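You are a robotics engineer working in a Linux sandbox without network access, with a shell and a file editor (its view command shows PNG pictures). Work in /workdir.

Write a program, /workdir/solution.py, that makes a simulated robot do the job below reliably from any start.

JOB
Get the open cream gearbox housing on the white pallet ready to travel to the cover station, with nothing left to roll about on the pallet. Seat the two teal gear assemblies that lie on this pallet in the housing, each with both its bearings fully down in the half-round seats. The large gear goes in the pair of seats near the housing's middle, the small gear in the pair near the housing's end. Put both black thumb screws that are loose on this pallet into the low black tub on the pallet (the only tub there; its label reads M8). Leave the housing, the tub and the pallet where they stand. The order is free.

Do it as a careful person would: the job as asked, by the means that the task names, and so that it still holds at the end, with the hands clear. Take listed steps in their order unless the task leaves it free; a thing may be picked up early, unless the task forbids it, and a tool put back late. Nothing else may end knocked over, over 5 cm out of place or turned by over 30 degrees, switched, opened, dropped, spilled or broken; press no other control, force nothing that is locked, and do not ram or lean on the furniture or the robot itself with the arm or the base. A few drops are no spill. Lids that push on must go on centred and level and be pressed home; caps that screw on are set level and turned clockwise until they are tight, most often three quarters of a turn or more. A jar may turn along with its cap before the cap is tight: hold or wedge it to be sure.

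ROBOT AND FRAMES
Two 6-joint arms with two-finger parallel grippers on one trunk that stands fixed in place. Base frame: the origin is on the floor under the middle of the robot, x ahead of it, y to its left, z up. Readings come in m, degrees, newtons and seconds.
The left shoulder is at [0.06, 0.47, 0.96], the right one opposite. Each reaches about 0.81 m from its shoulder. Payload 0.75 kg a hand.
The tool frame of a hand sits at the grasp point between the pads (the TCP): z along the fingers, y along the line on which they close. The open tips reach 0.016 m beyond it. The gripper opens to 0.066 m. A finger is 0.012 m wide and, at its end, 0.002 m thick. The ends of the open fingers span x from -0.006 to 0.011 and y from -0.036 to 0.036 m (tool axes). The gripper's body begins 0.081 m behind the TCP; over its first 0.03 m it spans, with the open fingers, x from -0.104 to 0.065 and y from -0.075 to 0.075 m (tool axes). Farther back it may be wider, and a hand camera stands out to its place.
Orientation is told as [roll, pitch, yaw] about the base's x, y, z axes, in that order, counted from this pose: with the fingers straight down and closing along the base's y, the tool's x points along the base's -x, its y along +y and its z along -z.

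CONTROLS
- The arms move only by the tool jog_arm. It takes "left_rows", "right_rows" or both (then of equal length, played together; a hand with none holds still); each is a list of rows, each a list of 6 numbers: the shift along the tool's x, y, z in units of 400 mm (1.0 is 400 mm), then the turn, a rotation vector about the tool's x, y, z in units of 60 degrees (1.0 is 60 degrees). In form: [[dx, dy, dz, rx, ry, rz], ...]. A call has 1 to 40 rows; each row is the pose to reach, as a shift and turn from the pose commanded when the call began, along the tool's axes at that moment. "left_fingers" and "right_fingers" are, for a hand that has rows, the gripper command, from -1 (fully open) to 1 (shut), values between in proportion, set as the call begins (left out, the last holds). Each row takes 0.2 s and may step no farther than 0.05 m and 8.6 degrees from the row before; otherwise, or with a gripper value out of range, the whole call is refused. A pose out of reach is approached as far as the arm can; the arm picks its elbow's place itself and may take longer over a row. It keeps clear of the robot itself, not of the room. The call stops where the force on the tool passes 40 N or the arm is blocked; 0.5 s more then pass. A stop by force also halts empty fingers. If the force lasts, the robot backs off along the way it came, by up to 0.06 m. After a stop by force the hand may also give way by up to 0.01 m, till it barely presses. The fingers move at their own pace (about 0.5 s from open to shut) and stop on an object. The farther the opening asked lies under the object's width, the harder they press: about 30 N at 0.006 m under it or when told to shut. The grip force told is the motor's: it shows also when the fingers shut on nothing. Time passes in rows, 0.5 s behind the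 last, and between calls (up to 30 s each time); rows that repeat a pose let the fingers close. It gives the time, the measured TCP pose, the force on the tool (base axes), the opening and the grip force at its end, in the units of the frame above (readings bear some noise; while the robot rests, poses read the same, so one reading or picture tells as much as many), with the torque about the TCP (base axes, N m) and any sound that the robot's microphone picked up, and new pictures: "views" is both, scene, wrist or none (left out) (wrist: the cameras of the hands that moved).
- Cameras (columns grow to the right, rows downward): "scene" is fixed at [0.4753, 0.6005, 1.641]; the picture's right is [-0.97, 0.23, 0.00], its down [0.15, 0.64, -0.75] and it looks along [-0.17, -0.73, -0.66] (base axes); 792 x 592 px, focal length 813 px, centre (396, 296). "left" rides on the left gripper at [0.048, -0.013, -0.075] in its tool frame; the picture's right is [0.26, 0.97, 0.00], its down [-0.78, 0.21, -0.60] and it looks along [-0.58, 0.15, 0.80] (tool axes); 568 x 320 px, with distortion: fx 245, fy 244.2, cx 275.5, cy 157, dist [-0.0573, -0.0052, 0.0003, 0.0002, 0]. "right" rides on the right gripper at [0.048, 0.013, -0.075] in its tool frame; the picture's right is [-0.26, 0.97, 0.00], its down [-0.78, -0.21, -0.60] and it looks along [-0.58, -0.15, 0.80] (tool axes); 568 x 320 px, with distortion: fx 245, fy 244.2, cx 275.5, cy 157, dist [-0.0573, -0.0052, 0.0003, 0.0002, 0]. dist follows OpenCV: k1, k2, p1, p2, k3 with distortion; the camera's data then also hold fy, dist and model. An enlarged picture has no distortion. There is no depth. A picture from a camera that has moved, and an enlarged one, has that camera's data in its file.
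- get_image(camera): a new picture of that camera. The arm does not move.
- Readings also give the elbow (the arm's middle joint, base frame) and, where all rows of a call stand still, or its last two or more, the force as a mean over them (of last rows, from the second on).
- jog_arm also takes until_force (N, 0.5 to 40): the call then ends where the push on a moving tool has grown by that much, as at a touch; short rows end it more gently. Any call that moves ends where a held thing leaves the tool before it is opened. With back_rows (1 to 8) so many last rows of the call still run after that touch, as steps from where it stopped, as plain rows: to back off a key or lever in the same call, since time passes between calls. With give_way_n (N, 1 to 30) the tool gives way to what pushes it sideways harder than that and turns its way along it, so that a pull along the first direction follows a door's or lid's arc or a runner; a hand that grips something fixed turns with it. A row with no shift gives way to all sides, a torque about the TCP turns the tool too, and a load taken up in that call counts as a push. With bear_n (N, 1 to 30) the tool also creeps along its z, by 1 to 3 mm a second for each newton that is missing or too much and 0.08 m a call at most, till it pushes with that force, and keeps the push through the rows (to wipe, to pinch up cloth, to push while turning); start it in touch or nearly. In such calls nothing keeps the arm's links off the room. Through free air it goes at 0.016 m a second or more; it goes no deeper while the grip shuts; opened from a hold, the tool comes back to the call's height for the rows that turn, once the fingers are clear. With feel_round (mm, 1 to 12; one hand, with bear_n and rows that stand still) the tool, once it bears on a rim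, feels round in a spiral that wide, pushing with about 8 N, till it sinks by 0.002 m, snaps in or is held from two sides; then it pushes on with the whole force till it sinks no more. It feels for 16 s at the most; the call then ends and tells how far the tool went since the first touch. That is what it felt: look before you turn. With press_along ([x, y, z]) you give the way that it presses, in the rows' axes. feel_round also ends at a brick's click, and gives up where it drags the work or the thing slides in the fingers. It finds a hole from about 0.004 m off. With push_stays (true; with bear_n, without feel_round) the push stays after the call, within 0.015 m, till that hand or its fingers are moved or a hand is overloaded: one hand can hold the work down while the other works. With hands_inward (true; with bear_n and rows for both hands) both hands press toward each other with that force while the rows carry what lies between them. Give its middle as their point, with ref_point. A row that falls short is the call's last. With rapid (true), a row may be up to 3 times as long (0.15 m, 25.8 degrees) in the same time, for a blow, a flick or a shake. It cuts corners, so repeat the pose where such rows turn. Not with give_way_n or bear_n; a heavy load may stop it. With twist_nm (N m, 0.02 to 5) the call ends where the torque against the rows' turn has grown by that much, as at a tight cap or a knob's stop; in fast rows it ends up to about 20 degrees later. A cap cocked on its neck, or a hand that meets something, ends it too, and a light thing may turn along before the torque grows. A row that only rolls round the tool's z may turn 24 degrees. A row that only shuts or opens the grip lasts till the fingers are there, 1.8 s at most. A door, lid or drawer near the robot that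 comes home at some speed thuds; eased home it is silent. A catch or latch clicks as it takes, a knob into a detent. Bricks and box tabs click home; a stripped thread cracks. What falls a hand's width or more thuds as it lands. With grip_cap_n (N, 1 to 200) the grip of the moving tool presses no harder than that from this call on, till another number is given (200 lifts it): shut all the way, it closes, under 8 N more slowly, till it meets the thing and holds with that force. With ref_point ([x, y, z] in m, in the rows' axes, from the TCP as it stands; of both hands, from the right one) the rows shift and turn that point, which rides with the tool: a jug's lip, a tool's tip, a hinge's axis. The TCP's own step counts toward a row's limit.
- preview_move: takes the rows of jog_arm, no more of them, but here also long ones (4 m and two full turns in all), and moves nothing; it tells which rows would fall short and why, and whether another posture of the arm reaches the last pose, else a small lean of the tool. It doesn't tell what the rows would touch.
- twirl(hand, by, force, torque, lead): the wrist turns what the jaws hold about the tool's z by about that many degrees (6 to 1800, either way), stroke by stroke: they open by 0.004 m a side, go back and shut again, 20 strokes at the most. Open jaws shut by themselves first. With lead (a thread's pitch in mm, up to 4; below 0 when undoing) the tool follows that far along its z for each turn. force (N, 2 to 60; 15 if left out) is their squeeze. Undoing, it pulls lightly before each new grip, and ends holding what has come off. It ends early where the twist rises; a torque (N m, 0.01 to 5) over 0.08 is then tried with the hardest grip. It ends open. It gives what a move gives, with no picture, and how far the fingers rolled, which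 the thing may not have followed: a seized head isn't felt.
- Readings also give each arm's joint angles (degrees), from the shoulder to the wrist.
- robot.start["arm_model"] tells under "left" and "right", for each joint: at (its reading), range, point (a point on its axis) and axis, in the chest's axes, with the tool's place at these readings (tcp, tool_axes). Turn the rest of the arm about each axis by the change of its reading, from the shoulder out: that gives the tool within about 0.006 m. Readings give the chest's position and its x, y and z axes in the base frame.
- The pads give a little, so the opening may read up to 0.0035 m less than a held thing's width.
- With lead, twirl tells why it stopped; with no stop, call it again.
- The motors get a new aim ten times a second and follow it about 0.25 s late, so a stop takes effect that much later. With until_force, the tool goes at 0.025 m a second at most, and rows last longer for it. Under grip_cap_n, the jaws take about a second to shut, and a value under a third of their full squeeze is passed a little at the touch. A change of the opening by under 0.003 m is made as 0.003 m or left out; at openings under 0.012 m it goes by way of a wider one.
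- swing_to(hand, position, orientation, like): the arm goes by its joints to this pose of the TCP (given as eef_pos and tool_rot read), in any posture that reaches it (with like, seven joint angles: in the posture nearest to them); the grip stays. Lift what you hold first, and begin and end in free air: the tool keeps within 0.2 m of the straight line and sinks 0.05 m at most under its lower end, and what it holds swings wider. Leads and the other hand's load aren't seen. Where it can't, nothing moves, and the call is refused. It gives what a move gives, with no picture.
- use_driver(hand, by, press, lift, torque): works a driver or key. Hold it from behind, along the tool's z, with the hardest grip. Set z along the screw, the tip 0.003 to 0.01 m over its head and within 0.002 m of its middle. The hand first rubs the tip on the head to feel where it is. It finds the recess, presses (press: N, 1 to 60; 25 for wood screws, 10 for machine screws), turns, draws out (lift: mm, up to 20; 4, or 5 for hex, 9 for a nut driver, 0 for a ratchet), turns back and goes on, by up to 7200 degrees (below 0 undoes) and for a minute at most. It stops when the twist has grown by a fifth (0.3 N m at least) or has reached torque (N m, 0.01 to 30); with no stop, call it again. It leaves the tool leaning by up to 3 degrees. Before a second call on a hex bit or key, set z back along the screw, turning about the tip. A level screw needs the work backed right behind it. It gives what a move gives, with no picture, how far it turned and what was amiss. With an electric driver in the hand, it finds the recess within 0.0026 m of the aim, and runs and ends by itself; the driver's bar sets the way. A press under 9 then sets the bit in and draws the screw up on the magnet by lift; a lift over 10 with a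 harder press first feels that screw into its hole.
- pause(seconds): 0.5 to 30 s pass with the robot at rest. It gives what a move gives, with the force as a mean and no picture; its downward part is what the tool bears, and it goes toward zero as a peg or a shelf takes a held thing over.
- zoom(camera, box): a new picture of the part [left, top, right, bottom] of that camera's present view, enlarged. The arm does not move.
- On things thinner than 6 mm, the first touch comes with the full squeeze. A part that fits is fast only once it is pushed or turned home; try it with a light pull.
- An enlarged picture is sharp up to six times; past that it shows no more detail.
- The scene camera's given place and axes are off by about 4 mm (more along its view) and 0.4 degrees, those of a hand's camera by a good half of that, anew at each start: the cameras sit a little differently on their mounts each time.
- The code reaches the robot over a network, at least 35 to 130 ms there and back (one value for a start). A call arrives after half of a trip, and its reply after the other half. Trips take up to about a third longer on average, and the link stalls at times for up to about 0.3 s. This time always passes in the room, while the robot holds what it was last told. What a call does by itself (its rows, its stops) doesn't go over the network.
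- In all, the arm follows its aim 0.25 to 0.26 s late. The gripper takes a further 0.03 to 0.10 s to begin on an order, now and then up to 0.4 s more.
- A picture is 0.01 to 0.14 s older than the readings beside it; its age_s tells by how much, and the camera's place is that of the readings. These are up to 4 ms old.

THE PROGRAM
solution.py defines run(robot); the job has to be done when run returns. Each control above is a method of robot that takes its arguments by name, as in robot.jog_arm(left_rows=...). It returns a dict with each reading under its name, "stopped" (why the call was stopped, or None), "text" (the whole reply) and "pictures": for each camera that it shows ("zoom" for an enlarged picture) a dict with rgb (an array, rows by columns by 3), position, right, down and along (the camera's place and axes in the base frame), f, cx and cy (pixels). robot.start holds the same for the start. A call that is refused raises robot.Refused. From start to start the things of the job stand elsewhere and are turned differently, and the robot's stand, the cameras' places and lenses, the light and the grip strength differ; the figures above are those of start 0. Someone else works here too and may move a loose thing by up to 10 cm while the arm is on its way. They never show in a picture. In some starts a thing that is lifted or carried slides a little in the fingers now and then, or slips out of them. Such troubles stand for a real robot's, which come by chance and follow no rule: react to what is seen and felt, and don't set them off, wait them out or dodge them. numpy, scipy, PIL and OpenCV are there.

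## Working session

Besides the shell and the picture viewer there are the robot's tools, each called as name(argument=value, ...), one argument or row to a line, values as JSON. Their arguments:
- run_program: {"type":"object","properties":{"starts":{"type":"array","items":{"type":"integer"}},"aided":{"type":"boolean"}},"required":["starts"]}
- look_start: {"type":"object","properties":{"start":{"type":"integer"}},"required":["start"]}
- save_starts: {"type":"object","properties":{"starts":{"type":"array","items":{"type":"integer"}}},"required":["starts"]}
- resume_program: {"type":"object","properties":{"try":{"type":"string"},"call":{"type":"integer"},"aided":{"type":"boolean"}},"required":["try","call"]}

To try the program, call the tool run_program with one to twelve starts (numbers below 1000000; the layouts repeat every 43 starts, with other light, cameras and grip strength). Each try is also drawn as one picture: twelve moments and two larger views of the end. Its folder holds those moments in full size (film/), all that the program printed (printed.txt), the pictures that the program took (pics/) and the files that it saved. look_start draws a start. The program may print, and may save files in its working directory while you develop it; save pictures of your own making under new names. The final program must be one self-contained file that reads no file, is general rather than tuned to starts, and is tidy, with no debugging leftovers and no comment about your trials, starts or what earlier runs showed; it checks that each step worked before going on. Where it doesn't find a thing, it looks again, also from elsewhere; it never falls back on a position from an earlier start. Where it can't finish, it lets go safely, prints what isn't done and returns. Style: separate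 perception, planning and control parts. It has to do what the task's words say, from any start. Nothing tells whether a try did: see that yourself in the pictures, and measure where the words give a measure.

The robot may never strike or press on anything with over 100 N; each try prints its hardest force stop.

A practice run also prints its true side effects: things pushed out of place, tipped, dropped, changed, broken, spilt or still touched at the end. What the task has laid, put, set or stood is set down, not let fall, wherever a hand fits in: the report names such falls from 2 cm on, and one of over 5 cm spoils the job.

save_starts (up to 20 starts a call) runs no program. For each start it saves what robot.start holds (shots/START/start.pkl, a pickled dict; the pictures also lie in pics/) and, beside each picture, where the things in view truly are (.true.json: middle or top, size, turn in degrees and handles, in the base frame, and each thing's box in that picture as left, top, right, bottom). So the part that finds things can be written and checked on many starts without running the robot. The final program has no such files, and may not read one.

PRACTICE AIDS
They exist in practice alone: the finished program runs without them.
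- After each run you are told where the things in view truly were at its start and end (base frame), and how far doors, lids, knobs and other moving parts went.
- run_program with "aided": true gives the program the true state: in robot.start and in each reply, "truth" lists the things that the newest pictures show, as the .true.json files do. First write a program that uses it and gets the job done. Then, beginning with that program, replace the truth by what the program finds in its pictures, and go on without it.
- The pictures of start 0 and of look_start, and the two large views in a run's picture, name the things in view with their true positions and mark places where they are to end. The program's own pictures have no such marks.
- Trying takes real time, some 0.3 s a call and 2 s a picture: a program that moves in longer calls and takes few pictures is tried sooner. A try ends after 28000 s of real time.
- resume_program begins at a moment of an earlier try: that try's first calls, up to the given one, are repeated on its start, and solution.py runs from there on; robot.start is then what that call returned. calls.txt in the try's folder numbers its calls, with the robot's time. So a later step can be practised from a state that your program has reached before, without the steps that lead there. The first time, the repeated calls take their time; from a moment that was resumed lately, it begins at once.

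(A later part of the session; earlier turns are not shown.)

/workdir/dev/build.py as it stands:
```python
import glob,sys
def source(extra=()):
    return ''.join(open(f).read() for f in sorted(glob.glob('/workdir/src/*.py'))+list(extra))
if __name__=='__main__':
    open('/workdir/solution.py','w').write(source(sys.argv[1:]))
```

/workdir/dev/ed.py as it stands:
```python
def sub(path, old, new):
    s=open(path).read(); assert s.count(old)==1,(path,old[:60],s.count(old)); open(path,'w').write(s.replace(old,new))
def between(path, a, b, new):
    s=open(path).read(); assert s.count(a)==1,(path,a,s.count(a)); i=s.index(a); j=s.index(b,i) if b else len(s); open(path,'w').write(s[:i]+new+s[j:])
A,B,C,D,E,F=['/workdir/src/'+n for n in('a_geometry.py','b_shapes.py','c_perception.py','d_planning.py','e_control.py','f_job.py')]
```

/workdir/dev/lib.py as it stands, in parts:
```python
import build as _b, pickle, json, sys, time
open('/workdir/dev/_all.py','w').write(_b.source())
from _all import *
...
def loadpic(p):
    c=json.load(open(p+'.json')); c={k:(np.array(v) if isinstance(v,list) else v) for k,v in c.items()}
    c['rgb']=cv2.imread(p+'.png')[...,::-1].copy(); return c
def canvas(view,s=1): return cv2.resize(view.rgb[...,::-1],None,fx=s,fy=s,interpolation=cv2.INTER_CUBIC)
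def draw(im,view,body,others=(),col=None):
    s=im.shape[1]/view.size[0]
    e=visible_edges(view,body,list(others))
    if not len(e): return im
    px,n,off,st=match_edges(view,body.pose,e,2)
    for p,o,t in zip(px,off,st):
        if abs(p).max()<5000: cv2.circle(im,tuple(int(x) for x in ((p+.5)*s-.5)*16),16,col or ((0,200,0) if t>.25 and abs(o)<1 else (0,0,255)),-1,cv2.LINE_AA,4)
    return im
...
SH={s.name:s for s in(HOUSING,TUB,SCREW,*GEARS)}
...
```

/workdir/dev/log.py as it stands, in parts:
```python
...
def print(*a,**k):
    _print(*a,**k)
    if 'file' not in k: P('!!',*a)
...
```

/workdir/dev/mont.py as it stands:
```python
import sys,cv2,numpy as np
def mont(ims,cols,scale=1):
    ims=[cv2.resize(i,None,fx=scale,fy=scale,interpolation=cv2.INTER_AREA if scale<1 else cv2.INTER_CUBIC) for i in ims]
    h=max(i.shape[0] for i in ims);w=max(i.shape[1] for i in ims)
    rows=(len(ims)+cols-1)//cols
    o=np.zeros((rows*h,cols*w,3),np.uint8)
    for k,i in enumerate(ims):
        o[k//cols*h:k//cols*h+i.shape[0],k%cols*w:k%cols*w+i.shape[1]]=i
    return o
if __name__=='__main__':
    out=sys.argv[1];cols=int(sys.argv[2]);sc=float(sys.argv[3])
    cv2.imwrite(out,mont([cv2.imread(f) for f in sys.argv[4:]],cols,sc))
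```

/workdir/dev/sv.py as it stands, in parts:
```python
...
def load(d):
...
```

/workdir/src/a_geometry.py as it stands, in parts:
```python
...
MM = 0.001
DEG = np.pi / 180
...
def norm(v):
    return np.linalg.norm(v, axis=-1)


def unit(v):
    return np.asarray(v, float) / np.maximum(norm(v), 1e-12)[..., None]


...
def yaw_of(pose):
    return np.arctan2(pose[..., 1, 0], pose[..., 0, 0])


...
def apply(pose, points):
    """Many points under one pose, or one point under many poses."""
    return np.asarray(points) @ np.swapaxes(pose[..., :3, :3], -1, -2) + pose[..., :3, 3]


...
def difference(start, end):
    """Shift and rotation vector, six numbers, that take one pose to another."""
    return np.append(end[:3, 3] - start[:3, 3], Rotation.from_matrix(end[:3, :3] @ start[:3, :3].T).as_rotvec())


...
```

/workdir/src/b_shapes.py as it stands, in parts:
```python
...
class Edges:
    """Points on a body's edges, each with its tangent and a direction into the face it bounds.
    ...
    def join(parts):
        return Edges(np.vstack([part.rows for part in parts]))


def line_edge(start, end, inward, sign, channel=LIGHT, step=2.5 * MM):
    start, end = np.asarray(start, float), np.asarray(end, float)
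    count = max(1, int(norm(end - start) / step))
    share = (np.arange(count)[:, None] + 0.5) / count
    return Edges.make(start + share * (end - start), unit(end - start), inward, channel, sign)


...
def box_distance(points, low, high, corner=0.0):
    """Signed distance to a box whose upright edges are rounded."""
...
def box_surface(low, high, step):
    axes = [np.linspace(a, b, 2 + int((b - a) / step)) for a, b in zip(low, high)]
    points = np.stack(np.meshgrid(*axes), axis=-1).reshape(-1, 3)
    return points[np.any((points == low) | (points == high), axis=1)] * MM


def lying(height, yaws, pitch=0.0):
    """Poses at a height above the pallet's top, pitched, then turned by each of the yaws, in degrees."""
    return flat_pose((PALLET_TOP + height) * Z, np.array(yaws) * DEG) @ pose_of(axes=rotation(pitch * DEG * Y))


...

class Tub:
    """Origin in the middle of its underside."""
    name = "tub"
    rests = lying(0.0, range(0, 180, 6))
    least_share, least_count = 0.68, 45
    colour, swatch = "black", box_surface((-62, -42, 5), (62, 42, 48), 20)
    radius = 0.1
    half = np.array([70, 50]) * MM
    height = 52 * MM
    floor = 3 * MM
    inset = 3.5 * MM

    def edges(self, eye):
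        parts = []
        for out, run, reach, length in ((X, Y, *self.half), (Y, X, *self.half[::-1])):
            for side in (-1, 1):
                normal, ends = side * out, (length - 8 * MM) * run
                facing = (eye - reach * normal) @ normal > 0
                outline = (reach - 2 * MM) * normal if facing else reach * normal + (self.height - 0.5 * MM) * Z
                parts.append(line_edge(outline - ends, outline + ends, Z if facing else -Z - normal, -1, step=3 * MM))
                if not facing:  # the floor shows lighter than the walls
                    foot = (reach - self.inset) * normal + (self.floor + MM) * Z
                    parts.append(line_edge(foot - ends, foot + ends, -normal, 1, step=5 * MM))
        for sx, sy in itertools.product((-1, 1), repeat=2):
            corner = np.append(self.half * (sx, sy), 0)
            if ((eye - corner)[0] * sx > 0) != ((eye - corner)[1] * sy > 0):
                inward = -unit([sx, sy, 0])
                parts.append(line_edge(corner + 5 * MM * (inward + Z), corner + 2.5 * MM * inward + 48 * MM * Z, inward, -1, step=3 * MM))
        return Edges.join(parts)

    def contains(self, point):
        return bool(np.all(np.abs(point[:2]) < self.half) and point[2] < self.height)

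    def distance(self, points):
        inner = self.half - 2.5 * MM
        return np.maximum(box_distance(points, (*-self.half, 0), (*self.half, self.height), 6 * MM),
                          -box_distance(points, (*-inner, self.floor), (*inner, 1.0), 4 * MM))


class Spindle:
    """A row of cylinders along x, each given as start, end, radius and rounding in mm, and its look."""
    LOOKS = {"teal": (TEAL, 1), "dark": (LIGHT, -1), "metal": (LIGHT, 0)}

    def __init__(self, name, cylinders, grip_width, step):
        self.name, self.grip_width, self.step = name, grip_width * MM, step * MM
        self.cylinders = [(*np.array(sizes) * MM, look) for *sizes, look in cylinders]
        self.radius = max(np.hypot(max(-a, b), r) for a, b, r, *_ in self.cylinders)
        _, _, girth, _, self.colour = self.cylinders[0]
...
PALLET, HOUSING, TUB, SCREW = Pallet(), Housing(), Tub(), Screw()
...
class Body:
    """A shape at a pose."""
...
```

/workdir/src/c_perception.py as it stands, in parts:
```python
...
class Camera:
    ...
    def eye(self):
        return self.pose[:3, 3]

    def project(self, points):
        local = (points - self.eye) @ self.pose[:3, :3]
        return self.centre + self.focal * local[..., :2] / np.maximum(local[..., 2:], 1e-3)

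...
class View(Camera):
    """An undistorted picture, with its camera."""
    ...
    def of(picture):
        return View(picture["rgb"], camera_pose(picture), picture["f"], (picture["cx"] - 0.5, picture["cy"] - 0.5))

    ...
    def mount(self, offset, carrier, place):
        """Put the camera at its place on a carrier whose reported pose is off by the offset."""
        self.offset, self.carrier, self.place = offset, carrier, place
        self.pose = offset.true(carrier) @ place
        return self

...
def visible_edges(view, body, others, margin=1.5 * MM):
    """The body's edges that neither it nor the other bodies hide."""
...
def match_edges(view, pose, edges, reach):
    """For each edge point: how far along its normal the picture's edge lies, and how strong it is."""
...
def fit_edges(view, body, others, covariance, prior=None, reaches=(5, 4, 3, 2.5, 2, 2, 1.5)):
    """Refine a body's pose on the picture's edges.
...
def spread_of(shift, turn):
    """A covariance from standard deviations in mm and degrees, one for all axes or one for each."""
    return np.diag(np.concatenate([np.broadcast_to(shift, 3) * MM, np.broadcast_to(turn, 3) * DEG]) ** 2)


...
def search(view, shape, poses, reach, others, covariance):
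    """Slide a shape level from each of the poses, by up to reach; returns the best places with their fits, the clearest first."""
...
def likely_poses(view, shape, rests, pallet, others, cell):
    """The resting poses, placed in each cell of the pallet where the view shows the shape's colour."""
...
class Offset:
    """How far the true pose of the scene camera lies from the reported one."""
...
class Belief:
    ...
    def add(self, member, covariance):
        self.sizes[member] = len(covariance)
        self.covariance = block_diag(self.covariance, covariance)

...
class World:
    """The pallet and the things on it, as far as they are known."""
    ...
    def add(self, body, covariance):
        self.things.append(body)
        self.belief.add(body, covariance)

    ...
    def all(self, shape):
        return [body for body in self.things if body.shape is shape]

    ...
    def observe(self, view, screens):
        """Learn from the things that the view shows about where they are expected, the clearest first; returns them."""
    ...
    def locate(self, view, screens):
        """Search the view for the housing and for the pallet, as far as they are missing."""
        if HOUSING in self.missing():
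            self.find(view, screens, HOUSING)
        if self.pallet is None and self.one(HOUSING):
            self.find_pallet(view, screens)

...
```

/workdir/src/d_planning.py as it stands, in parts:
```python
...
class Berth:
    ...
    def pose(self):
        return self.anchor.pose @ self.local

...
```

View /tmp/m.png

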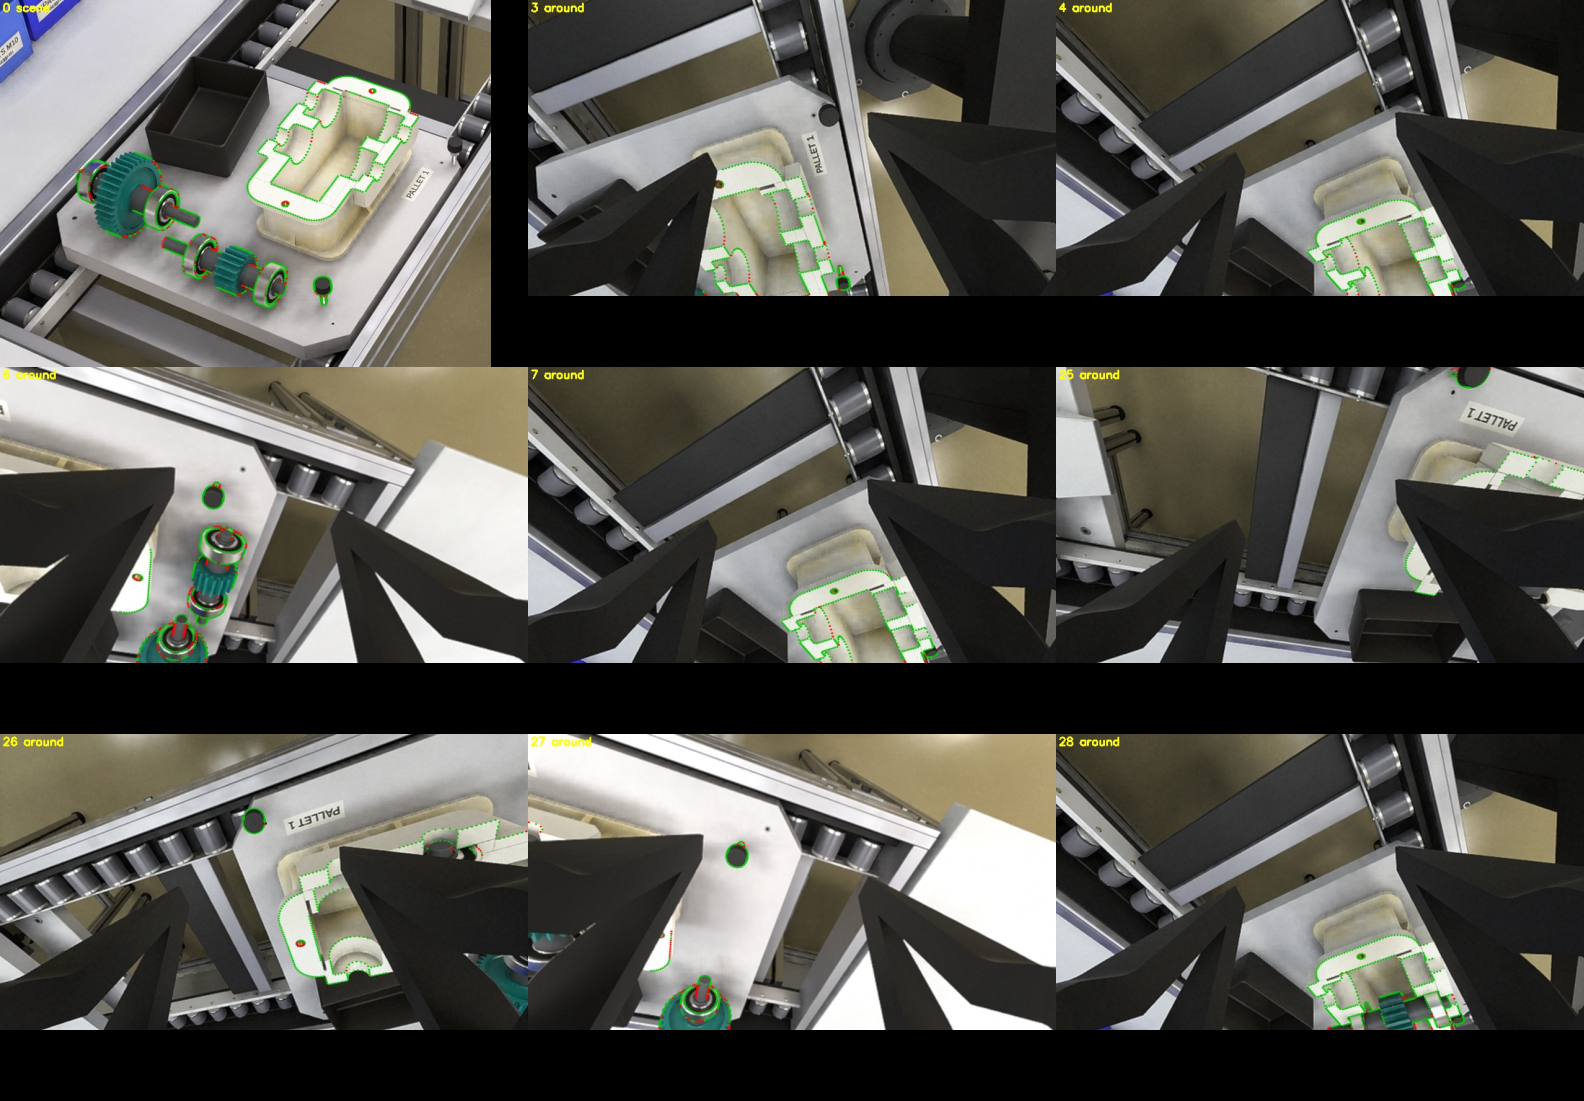

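```bash
cd /workdir && cat dev/sv.py; cat > dev/u1.py <<'EOF'
from lib import *
c=loadpic('/workdir/runs/015_start2/pics/006_zoom'); v=View.of(c)
so=Offset(); v.mount(so,v.pose,np.eye(4)); W=World(); W.belief.add(so,so.PRIOR); W.locate(v,[])
poses=likely_poses(v,TUB,TUB.rests,W.pallet,W.things,.06)
R=search(v,TUB,poses,.036,W.things,W.RESTING+spread_of(4,.6))
ims=[]
for b,f in R[:4]:
    print(f.pose[:3,3]*1000,yaw_of(f.pose)/DEG,f.share,f.count)
    im=canvas(v,3); im=np.clip((im/255.)**.55*255,0,255).astype(np.uint8).copy(); draw(im,v,Body(TUB,f.pose),W.things)
    ims.append(im[200:950,600:1450])
cv2.imwrite('/tmp/m.png',np.vstack([np.hstack(ims[:2]),np.hstack(ims[2:4])]))
EOF
cd dev && python u1.py
```

```text
from lib import *
def load(d):
    out,tr,model=pickle.load(open(d+'/survey.pkl','rb')); V=[]
    for kind,p,h,t in out:
        p=dict(p); p['rgb']=cv2.imdecode(p['rgb'],1)
        if h:
            c=h[0]@h[1]; p.update(position=c[:3,3],along=c[:3,2],down=c[:3,1])
        V.append((kind,View.of(p),h))
        if t: tr=tr+[x for x in t if not any(y['name']==x['name'] and y.get('centre')==x.get('centre') for y in tr)]
    return V,bodies_from_truth(tr)
if __name__=='__main__':
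    ims=[]
    for d in sys.argv[1:]:
        V,B=load(d); row=[cv2.resize(v.rgb[...,::-1],None,fx=min(400/v.size[0],260/v.size[1]),fy=min(400/v.size[0],260/v.size[1]),interpolation=cv2.INTER_AREA) for k,v,h in V[1:]]
        print(d,[tuple(v.size) for k,v,h in V],[k for k,v,h in V])
        ims+=row+[np.zeros((9,9,3),np.uint8)]*(4-len(row))
    cv2.imwrite('/tmp/m.jpg',mont(ims,4))
[681.03 -68.37 918.31] 99.3336359618133 0.6336633663366337 64
[712.79 148.99 920.43] 90.07829698115317 0.61 61
[ 683.44 -210.99  920.16] 89.85290228783525 0.6027397260273972 44
[684.9  192.61 919.65] 89.81715552599066 0.5510204081632653 54
```

View /tmp/m.png

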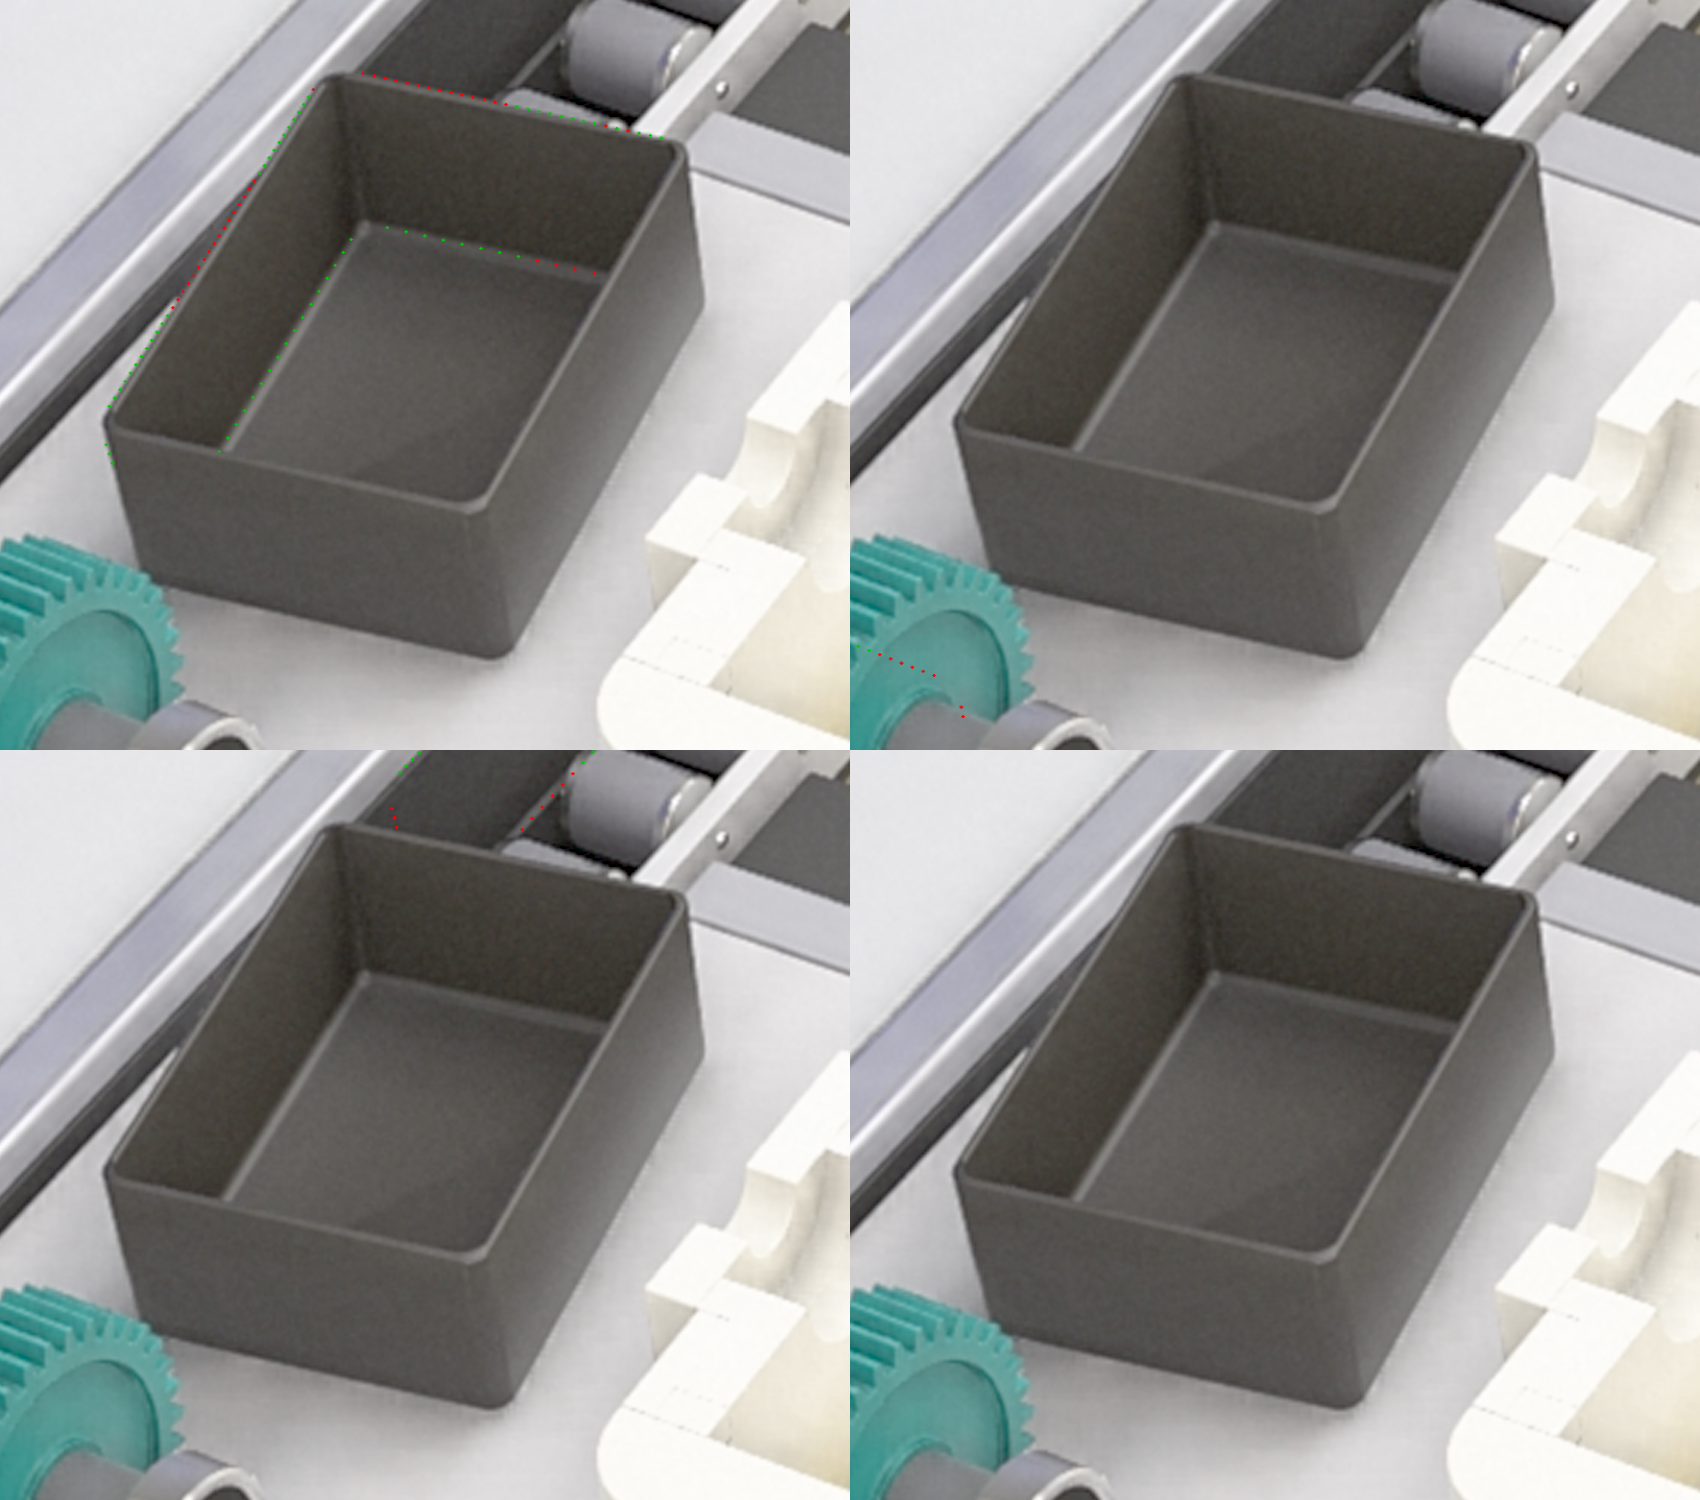

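```bash
cd /workdir && ls runs | tr '\n' ' '; cat > dev/u2.py <<'EOF'
from sv import *
import glob
from scipy.optimize import minimize
data=[]
for d in sorted(glob.glob('/workdir/runs/014_*')):
    V,B=load(d)
    for kind,v,h in V[:2]:
        if h: continue
        so=Offset(); v.mount(so,v.pose,np.eye(4)); W=World(); W.belief.add(so,so.PRIOR)
        H=Body(HOUSING,B['housing'].pose); W.add(H,spread_of(.1,.05)); 
        for k in('large','small'):
            if k in B: W.add(Body(B[k].shape,B[k].pose),spread_of(.1,5))
        seen=W.observe(v,[])
        print(d[-8:],kind,v.size,v.focal,len(seen),B['tub'].position)
        if v.focal>1000: data.append((v,B['tub'],W.things))
pickle.dump([(v.rgb,v.pose,v.focal,v.centre,t.pose,[(o.shape.name,o.pose) for o in O]) for v,t,O in data],open('/tmp/tubs.pkl','wb'))
EOF
cd dev && python u2.py
```

```text
003_start0 003_start14 003_start4 004_start4 005_start1 005_start10 005_start4 006_start1 007_start4 008_start4 009_start4 009_start7 010_start4 011_start0 011_start13 012_start13 012_start4 013_start13 013_start4 014_start10 014_start12 014_start14 014_start15 014_start17 014_start30 014_start6 014_start9 015_start14 015_start2 015_start4 _start10 scene [792 592] 812.1 3 [ 0.58 -0.09  0.92]
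_start10 zoom [792 592] 1448.1 3 [ 0.58 -0.09  0.92]
_start12 scene [792 592] 799.9 3 [0.57 0.   0.92]
_start12 zoom [792 592] 1779.6 3 [0.57 0.   0.92]
_start14 scene [792 592] 813.3 3 [ 0.56 -0.06  0.92]
_start14 zoom [792 592] 1124.9 3 [ 0.56 -0.06  0.92]
_start15 scene [792 592] 635.0 3 [0.65 0.05 0.92]
_start15 zoom [792 592] 1815.6 3 [0.65 0.05 0.92]
_start17 scene [792 592] 813.3 3 [ 0.61 -0.06  0.92]
_start17 zoom [792 592] 1444.2 3 [ 0.61 -0.06  0.92]
_start30 scene [792 592] 813.3 3 [ 0.59 -0.09  0.92]
_start30 zoom [792 592] 1965.1 3 [ 0.59 -0.09  0.92]
4_start6 scene [792 592] 774.2 3 [0.61 0.03 0.92]
4_start6 zoom [792 592] 1712.8 3 [0.61 0.03 0.92]
4_start9 scene [792 592] 813.3 3 [0.58 0.   0.92]
4_start9 zoom [792 592] 1504.5 3 [0.58 0.   0.92]
```

```bash
cd /workdir && cat > dev/u3.py <<'EOF'
from lib import *
D=pickle.load(open('/tmp/tubs.pkl','rb'))
ims=[]
for rgb,pose,f,c,tp,O in D:
    v=View(rgb,pose,f,c); tub=Body(TUB,tp); O=[Body(SH[n],p) for n,p in O]
    cc=v.project(tub.position+.026*Z); h=1.0*f*.1/norm(v.eye-tub.position); k=250/h
    w=View(cv2.warpAffine(rgb,np.array([[k,0,250-k*cc[0]],[0,k,210-k*cc[1]]]),(500,420),flags=cv2.INTER_CUBIC),pose,f*k,(c-cc)*k+(250,210))
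    im=np.clip((canvas(w)/255.)**.55*255,0,255).astype(np.uint8).copy()
    for z,ins in((0,3),(52,0)):
        P=np.array([[sx*(70-ins),sy*(50-ins),z] for sx,sy in((1,1),(1,-1),(-1,-1),(-1,1))])*MM
        for a,b in zip(P,np.roll(P,1,0)):
            for t in np.linspace(0,1,12):
                p=w.project(apply(tp,a+t*(b-a))); cv2.circle(im,tuple(int(x) for x in p*16),14,(0,0,255) if z else (255,0,0),-1,cv2.LINE_AA,4)
    ims.append(im)
cv2.imwrite('/tmp/m.jpg',mont(ims,4))
EOF
cd dev && python u3.py
```

```text
(no output)
```

View /tmp/m.jpg

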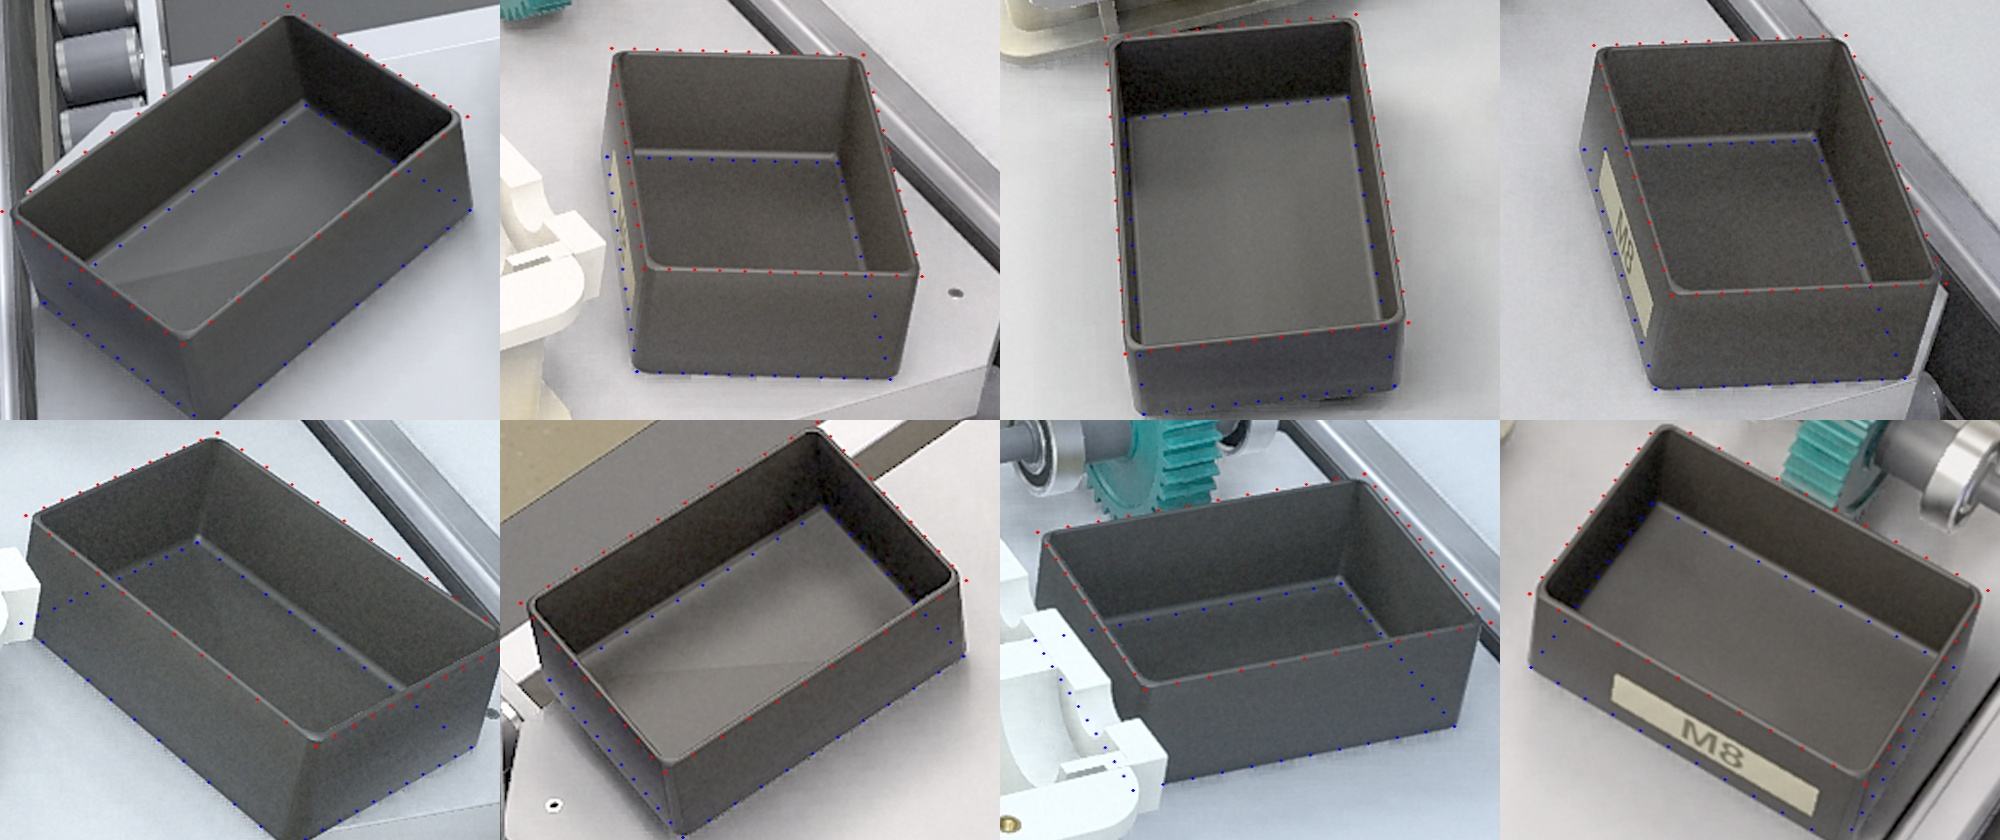

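```bash
cd /workdir && cat > /tmp/e.py <<'EOF'
import sys; sys.path.insert(0,'/workdir/dev')
from ed import *
between(B,'class Tub:','class Spindle:','''class Tub:
    """Origin in the middle of its underside. Its corners and its foot are rounded."""
    name = "tub"
    rests = lying(0.0, range(0, 180, 6))
    least_share, least_count = 0.68, 60
    colour, swatch = "black", box_surface((-62, -42, 5), (62, 42, 48), 20)
    radius = 0.1
    half = np.array([70, 50]) * MM
    height, floor, wall, rounding = 52 * MM, 3 * MM, 2.5 * MM, 5 * MM

    def edges(self, eye):
        parts, core = [], self.half - self.rounding
        for out, run, reach, length in ((X, Y, *core), (Y, X, *core[::-1])):
            for normal in (out, -out):
                ends, foot = (length - 2 * MM) * run, reach * normal + self.rounding * Z
                if (eye - foot) @ normal > self.rounding:
                    outward = unit((eye - foot)[2] * normal - (eye - foot) @ normal * Z)
                    outline = foot + self.rounding * outward
                else:
                    outward = unit(normal + Z)
                    outline = (reach + self.rounding - 0.5 * MM) * normal + self.height * Z
                    floor = (reach + 1.5 * MM) * normal + (self.floor + MM) * Z  # it shows lighter than the walls
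                    parts.append(line_edge(floor - ends, floor + ends, -normal, 1, step=5 * MM))
                parts.append(line_edge(outline - ends, outline + ends, -outward, -1, step=3 * MM))
        for signs in itertools.product((-1, 1), repeat=2):
            corner = np.append(core * signs, 0)
            for outward in np.outer((-1, 1), unit(np.cross(Z, eye - corner))):
                if np.all(outward[:2] * signs > 0):
                    outline = corner + self.rounding * outward
                    parts.append(line_edge(outline + 5 * MM * Z, outline + 50 * MM * Z, -outward, -1, step=3 * MM))
        return Edges.join(parts)

    def contains(self, point):
        return bool(np.all(np.abs(point[:2]) < self.half) and point[2] < self.height)

    def distance(self, points):
        core, inner = self.half - self.rounding, self.half - self.wall
        solid = np.maximum(box_distance(points, (*-core, self.rounding), (*core, 1.0)) - self.rounding, points[..., 2] - self.height)
        return np.maximum(solid, -box_distance(points, (*-inner, self.floor), (*inner, 1.0), 3 * MM))


''')
EOF
python /tmp/e.py; cat > dev/u3.py <<'EOF'
from lib import *
D=pickle.load(open('/tmp/tubs.pkl','rb'))
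ims=[]; res=collections.defaultdict(list)
for rgb,pose,f,c,tp,O in D:
    v=View(rgb,pose,f,c); tub=Body(TUB,tp); O=[Body(SH[n],p) for n,p in O]
    fit=fit_edges(v,tub,O,spread_of(3,.5)); print('%.2f/%d'%(fit.share,fit.count),difference(tp,fit.pose)[:3]*1000)
    cc=v.project(tub.position+.026*Z); h=1.0*f*.1/norm(v.eye-tub.position); k=250/h
    w=View(cv2.warpAffine(rgb,np.array([[k,0,250-k*cc[0]],[0,k,210-k*cc[1]]]),(500,420),flags=cv2.INTER_CUBIC),pose,f*k,(c-cc)*k+(250,210))
    im=np.clip((canvas(w)/255.)**.55*255,0,255).astype(np.uint8).copy()
    e=visible_edges(v,Body(TUB,fit.pose),O); px,n,off,st=match_edges(v,fit.pose,e,3); mm=1000*norm(v.eye-tub.position)/f
    for p,o,t,pt,sg,tg in zip((px-cc)*k+(250,210),off,st,e.point,e.sign,e.tangent):
        cv2.circle(im,tuple(int(x) for x in p*16),18,(0,200,0) if t>.25 and abs(o)<1.2 else (0,0,255),-1,cv2.LINE_AA,4)
        if t>.25: res['floor' if sg>0 else 'corner' if abs(tg[2])>.5 else 'rim' if pt[2]>.03 else 'foot'].append(o*mm)
    ims.append(im)
for k,r in res.items(): print(k,np.percentile(r,[25,50,75]))
cv2.imwrite('/tmp/m.jpg',mont(ims,4))
EOF
cd dev && python u3.py; python u1.py; grep -n "inset" ../src/*.py
```

```text
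0.75/153 [ 0.31 -0.58 -0.74]
0.82/165 [-0.54 -1.02  0.31]
0.75/172 [-2.89  0.5  -6.49]
0.86/173 [-0.67 -0.62  0.32]
0.74/138 [-0.34 -0.29  0.14]
0.57/117 [-0.25 -2.14 -4.43]
0.71/113 [ 0.94  1.54 -1.85]
0.70/144 [-0.18  0.72 -1.07]
foot [-0.05  0.02  0.1 ]
floor [-0.8  -0.16  0.01]
rim [-0.28 -0.04  0.07]
corner [-0.89 -0.61 -0.25]
[679.75 -66.39 919.94] 99.87496451816264 0.695 139
[695.76 -43.49 920.23] 9.557542013857777 0.41 82
[709.21 136.09 924.8 ] 89.61480430888308 0.4079601990049751 82
[698.93 -86.75 918.04] 7.496864688693347 0.335 67
```

View /tmp/m.jpg

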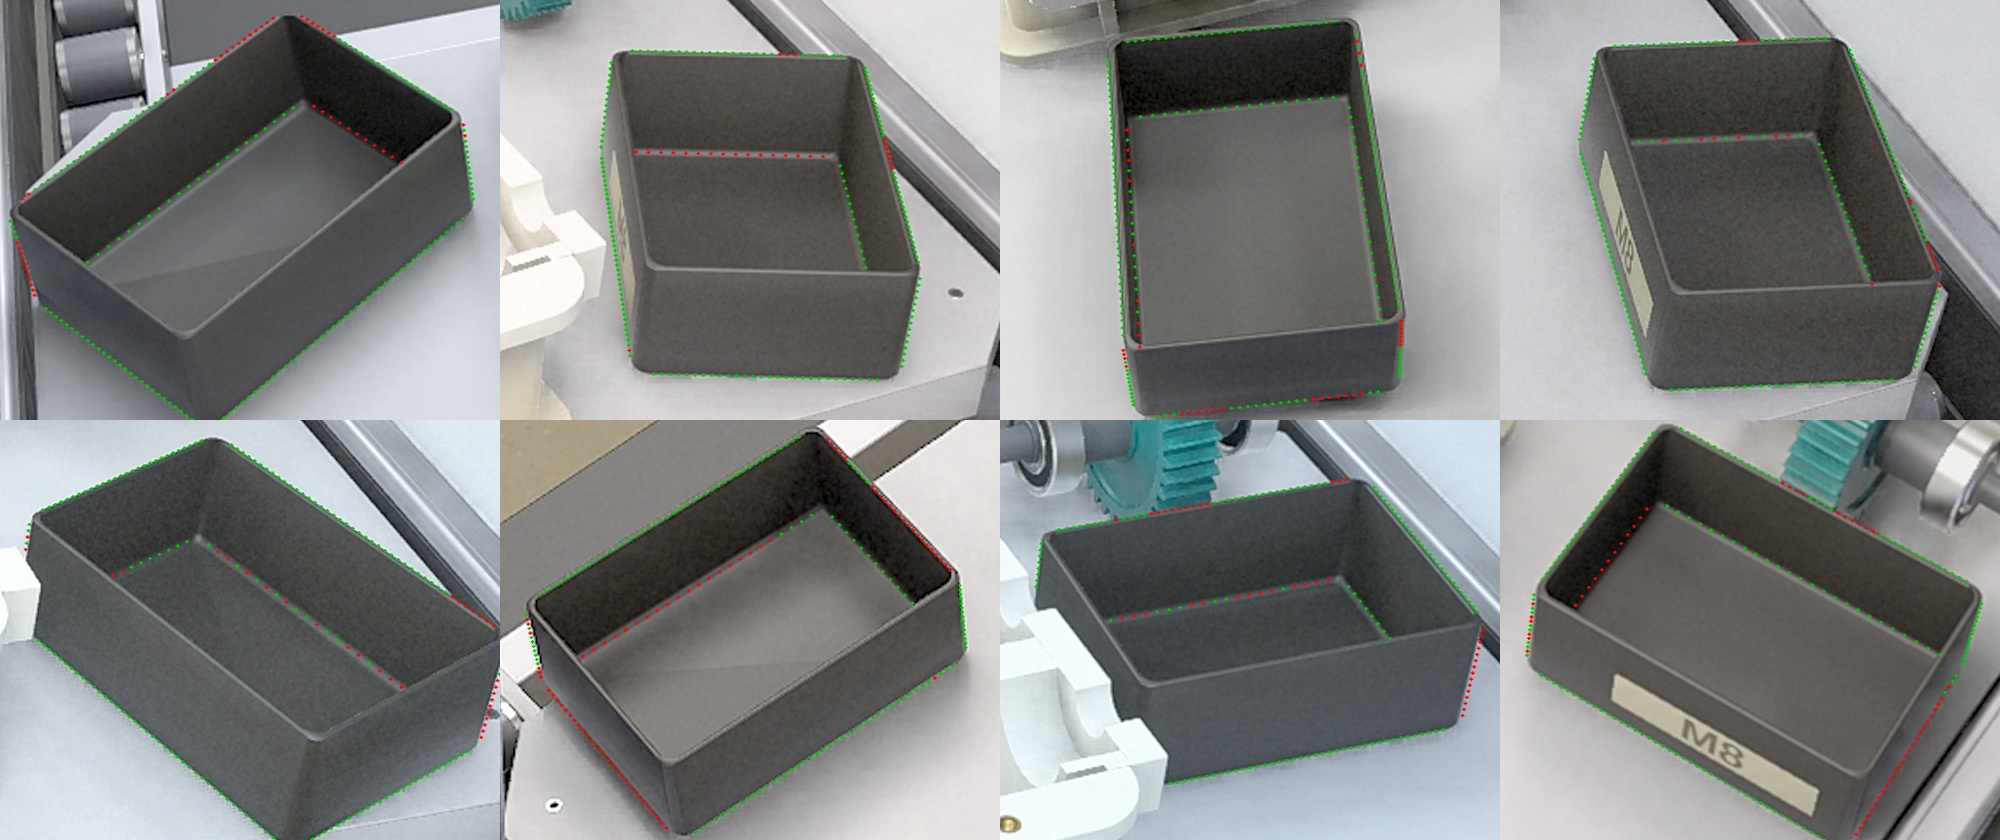

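```bash
cd /workdir && cat > dev/u4.py <<'EOF'
from lib import *
D=pickle.load(open('/tmp/tubs.pkl','rb'))
D=[(View(rgb,pose,f,c),Body(TUB,tp),[Body(SH[n],p) for n,p in O]) for rgb,pose,f,c,tp,O in D]
def ev(half,r,h):
    TUB.half=np.array([70,50])*MM+half*MM; TUB.rounding=r*MM; TUB.height=h*MM
    F=[fit_edges(v,t,O,spread_of((3,3,1),.4)) for v,t,O in D]
    res=collections.defaultdict(list)
    for (v,t,O),fit in zip(D,F):
        e=visible_edges(v,Body(TUB,fit.pose),O); px,n,off,st=match_edges(v,fit.pose,e,3); mm=1000*norm(v.eye-t.position)/v.focal
        for o,s,pt,sg,tg in zip(off,st,e.point,e.sign,e.tangent):
            if s>.25: res['floor' if sg>0 else 'corner' if abs(tg[2])>.5 else 'rim' if pt[2]>.03 else 'foot'].append(o*mm)
    print(half,r,h,np.array([f.share for f in F]),'%.3f'%np.mean([f.share for f in F]),np.mean([difference(t.pose,f.pose)[:3]*1000 for (v,t,O),f in zip(D,F)],0),{k:round(float(np.median(x)),2) for k,x in res.items()})
for half in(0,-.3,-.6):
  for r in(4,5,6,7):
    for h in(52,51.3): ev(half,r,h)
EOF
cd dev && python u4.py
```

```text
0 4 52 [0.71 0.8  0.57 0.8  0.84 0.47 0.79 0.71] 0.711 [ 0.33  0.02 -0.45] {'foot': -0.03, 'floor': 0.08, 'rim': -0.04, 'corner': -0.99}
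0 4 51.3 [0.71 0.81 0.54 0.79 0.83 0.48 0.75 0.67] 0.697 [ 0.01 -0.25  0.31] {'foot': 0.01, 'floor': 0.25, 'rim': 0.05, 'corner': -1.07}
0 5 52 [0.67 0.85 0.56 0.87 0.74 0.49 0.69 0.71] 0.697 [ 0.1  -0.27 -0.07] {'foot': 0.02, 'floor': -0.14, 'rim': -0.02, 'corner': -0.65}
0 5 51.3 [0.7  0.9  0.56 0.9  0.85 0.51 0.82 0.67] 0.739 [-0.08 -0.15  0.28] {'foot': 0.07, 'floor': -0.05, 'rim': -0.0, 'corner': -0.56}
0 6 52 [0.83 0.79 0.63 0.77 0.8  0.54 0.65 0.62] 0.703 [-0.17 -0.38  0.37] {'foot': 0.06, 'floor': -1.05, 'rim': 0.04, 'corner': -0.34}
0 6 51.3 [0.78 0.69 0.66 0.76 0.77 0.74 0.68 0.72] 0.726 [-0.21 -0.32  0.48] {'foot': 0.12, 'floor': -0.58, 'rim': 0.11, 'corner': -0.26}
0 7 52 [0.75 0.77 0.5  0.75 0.78 0.69 0.7  0.67] 0.702 [-0.76 -0.67  0.63] {'foot': 0.11, 'floor': -1.4, 'rim': 0.11, 'corner': -0.12}
0 7 51.3 [0.72 0.66 0.39 0.69 0.7  0.66 0.59 0.55] 0.621 [-0.65 -0.55  0.89] {'foot': 0.13, 'floor': -1.37, 'rim': 0.17, 'corner': -0.01}
-0.3 4 52 [0.71 0.82 0.61 0.85 0.88 0.5  0.82 0.68] 0.735 [ 0.04 -0.14 -0.05] {'foot': 0.02, 'floor': 0.02, 'rim': -0.03, 'corner': -0.34}
-0.3 4 51.3 [0.71 0.74 0.72 0.79 0.84 0.65 0.78 0.65] 0.736 [-0.35 -0.29  0.44] {'foot': 0.05, 'floor': 0.13, 'rim': 0.05, 'corner': -0.23}
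-0.3 5 52 [0.79 0.77 0.6  0.87 0.82 0.63 0.7  0.74] 0.740 [-0.17 -0.4   0.31] {'foot': 0.06, 'floor': -0.17, 'rim': 0.01, 'corner': -0.22}
-0.3 5 51.3 [0.69 0.77 0.61 0.82 0.92 0.64 0.82 0.66] 0.743 [-0.13 -0.52  0.4 ] {'foot': 0.09, 'floor': -0.07, 'rim': 0.05, 'corner': -0.13}
-0.3 6 52 [0.85 0.71 0.54 0.73 0.82 0.67 0.68 0.64] 0.703 [-0.51 -0.66  0.83] {'foot': 0.14, 'floor': -1.21, 'rim': 0.14, 'corner': -0.02}
-0.3 6 51.3 [0.68 0.62 0.57 0.66 0.71 0.67 0.72 0.56] 0.648 [-0.47 -0.44  0.73] {'foot': 0.15, 'floor': -0.9, 'rim': 0.11, 'corner': 0.04}
-0.3 7 52 [0.66 0.68 0.43 0.58 0.76 0.67 0.73 0.6 ] 0.639 [-1.16 -0.9   0.78] {'foot': 0.1, 'floor': -0.79, 'rim': 0.12, 'corner': 0.05}
-0.3 7 51.3 [0.56 0.62 0.65 0.58 0.68 0.69 0.57 0.48] 0.605 [-0.76 -0.54  0.74] {'foot': 0.2, 'floor': -1.64, 'rim': 0.13, 'corner': 0.1}
-0.6 4 52 [0.74 0.78 0.71 0.79 0.93 0.68 0.82 0.67] 0.765 [-0.27 -0.45  0.3 ] {'foot': 0.06, 'floor': -0.02, 'rim': 0.02, 'corner': -0.21}
-0.6 4 51.3 [0.62 0.77 0.72 0.75 0.9  0.66 0.78 0.55] 0.720 [-0.41 -0.65  0.41] {'foot': 0.06, 'floor': 0.02, 'rim': 0.11, 'corner': -0.21}
-0.6 5 52 [0.72 0.58 0.87 0.72 0.83 0.66 0.74 0.56] 0.711 [-0.25 -0.42  0.45] {'foot': 0.12, 'floor': -0.21, 'rim': 0.05, 'corner': 0.02}
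-0.6 5 51.3 [0.69 0.7  0.86 0.73 0.82 0.64 0.8  0.62] 0.734 [-0.38 -0.43  0.69] {'foot': 0.16, 'floor': -0.16, 'rim': 0.09, 'corner': 0.07}
-0.6 6 52 [0.75 0.54 0.67 0.6  0.76 0.65 0.71 0.4 ] 0.634 [-0.76 -0.49  0.69] {'foot': 0.17, 'floor': -1.32, 'rim': 0.06, 'corner': 0.1}
-0.6 6 51.3 [0.62 0.49 0.67 0.69 0.64 0.66 0.56 0.54] 0.610 [-0.51 -0.47  0.65] {'foot': 0.15, 'floor': -1.11, 'rim': 0.21, 'corner': 0.14}
-0.6 7 52 [0.51 0.54 0.67 0.61 0.48 0.71 0.58 0.62] 0.590 [-0.76 -0.9   0.11] {'foot': 0.09, 'floor': -0.16, 'rim': 0.06, 'corner': 0.08}
-0.6 7 51.3 [0.52 0.43 0.65 0.69 0.38 0.64 0.47 0.62] 0.551 [-0.69 -0.85  0.23] {'foot': 0.14, 'floor': -0.26, 'rim': 0.13, 'corner': 0.11}
```

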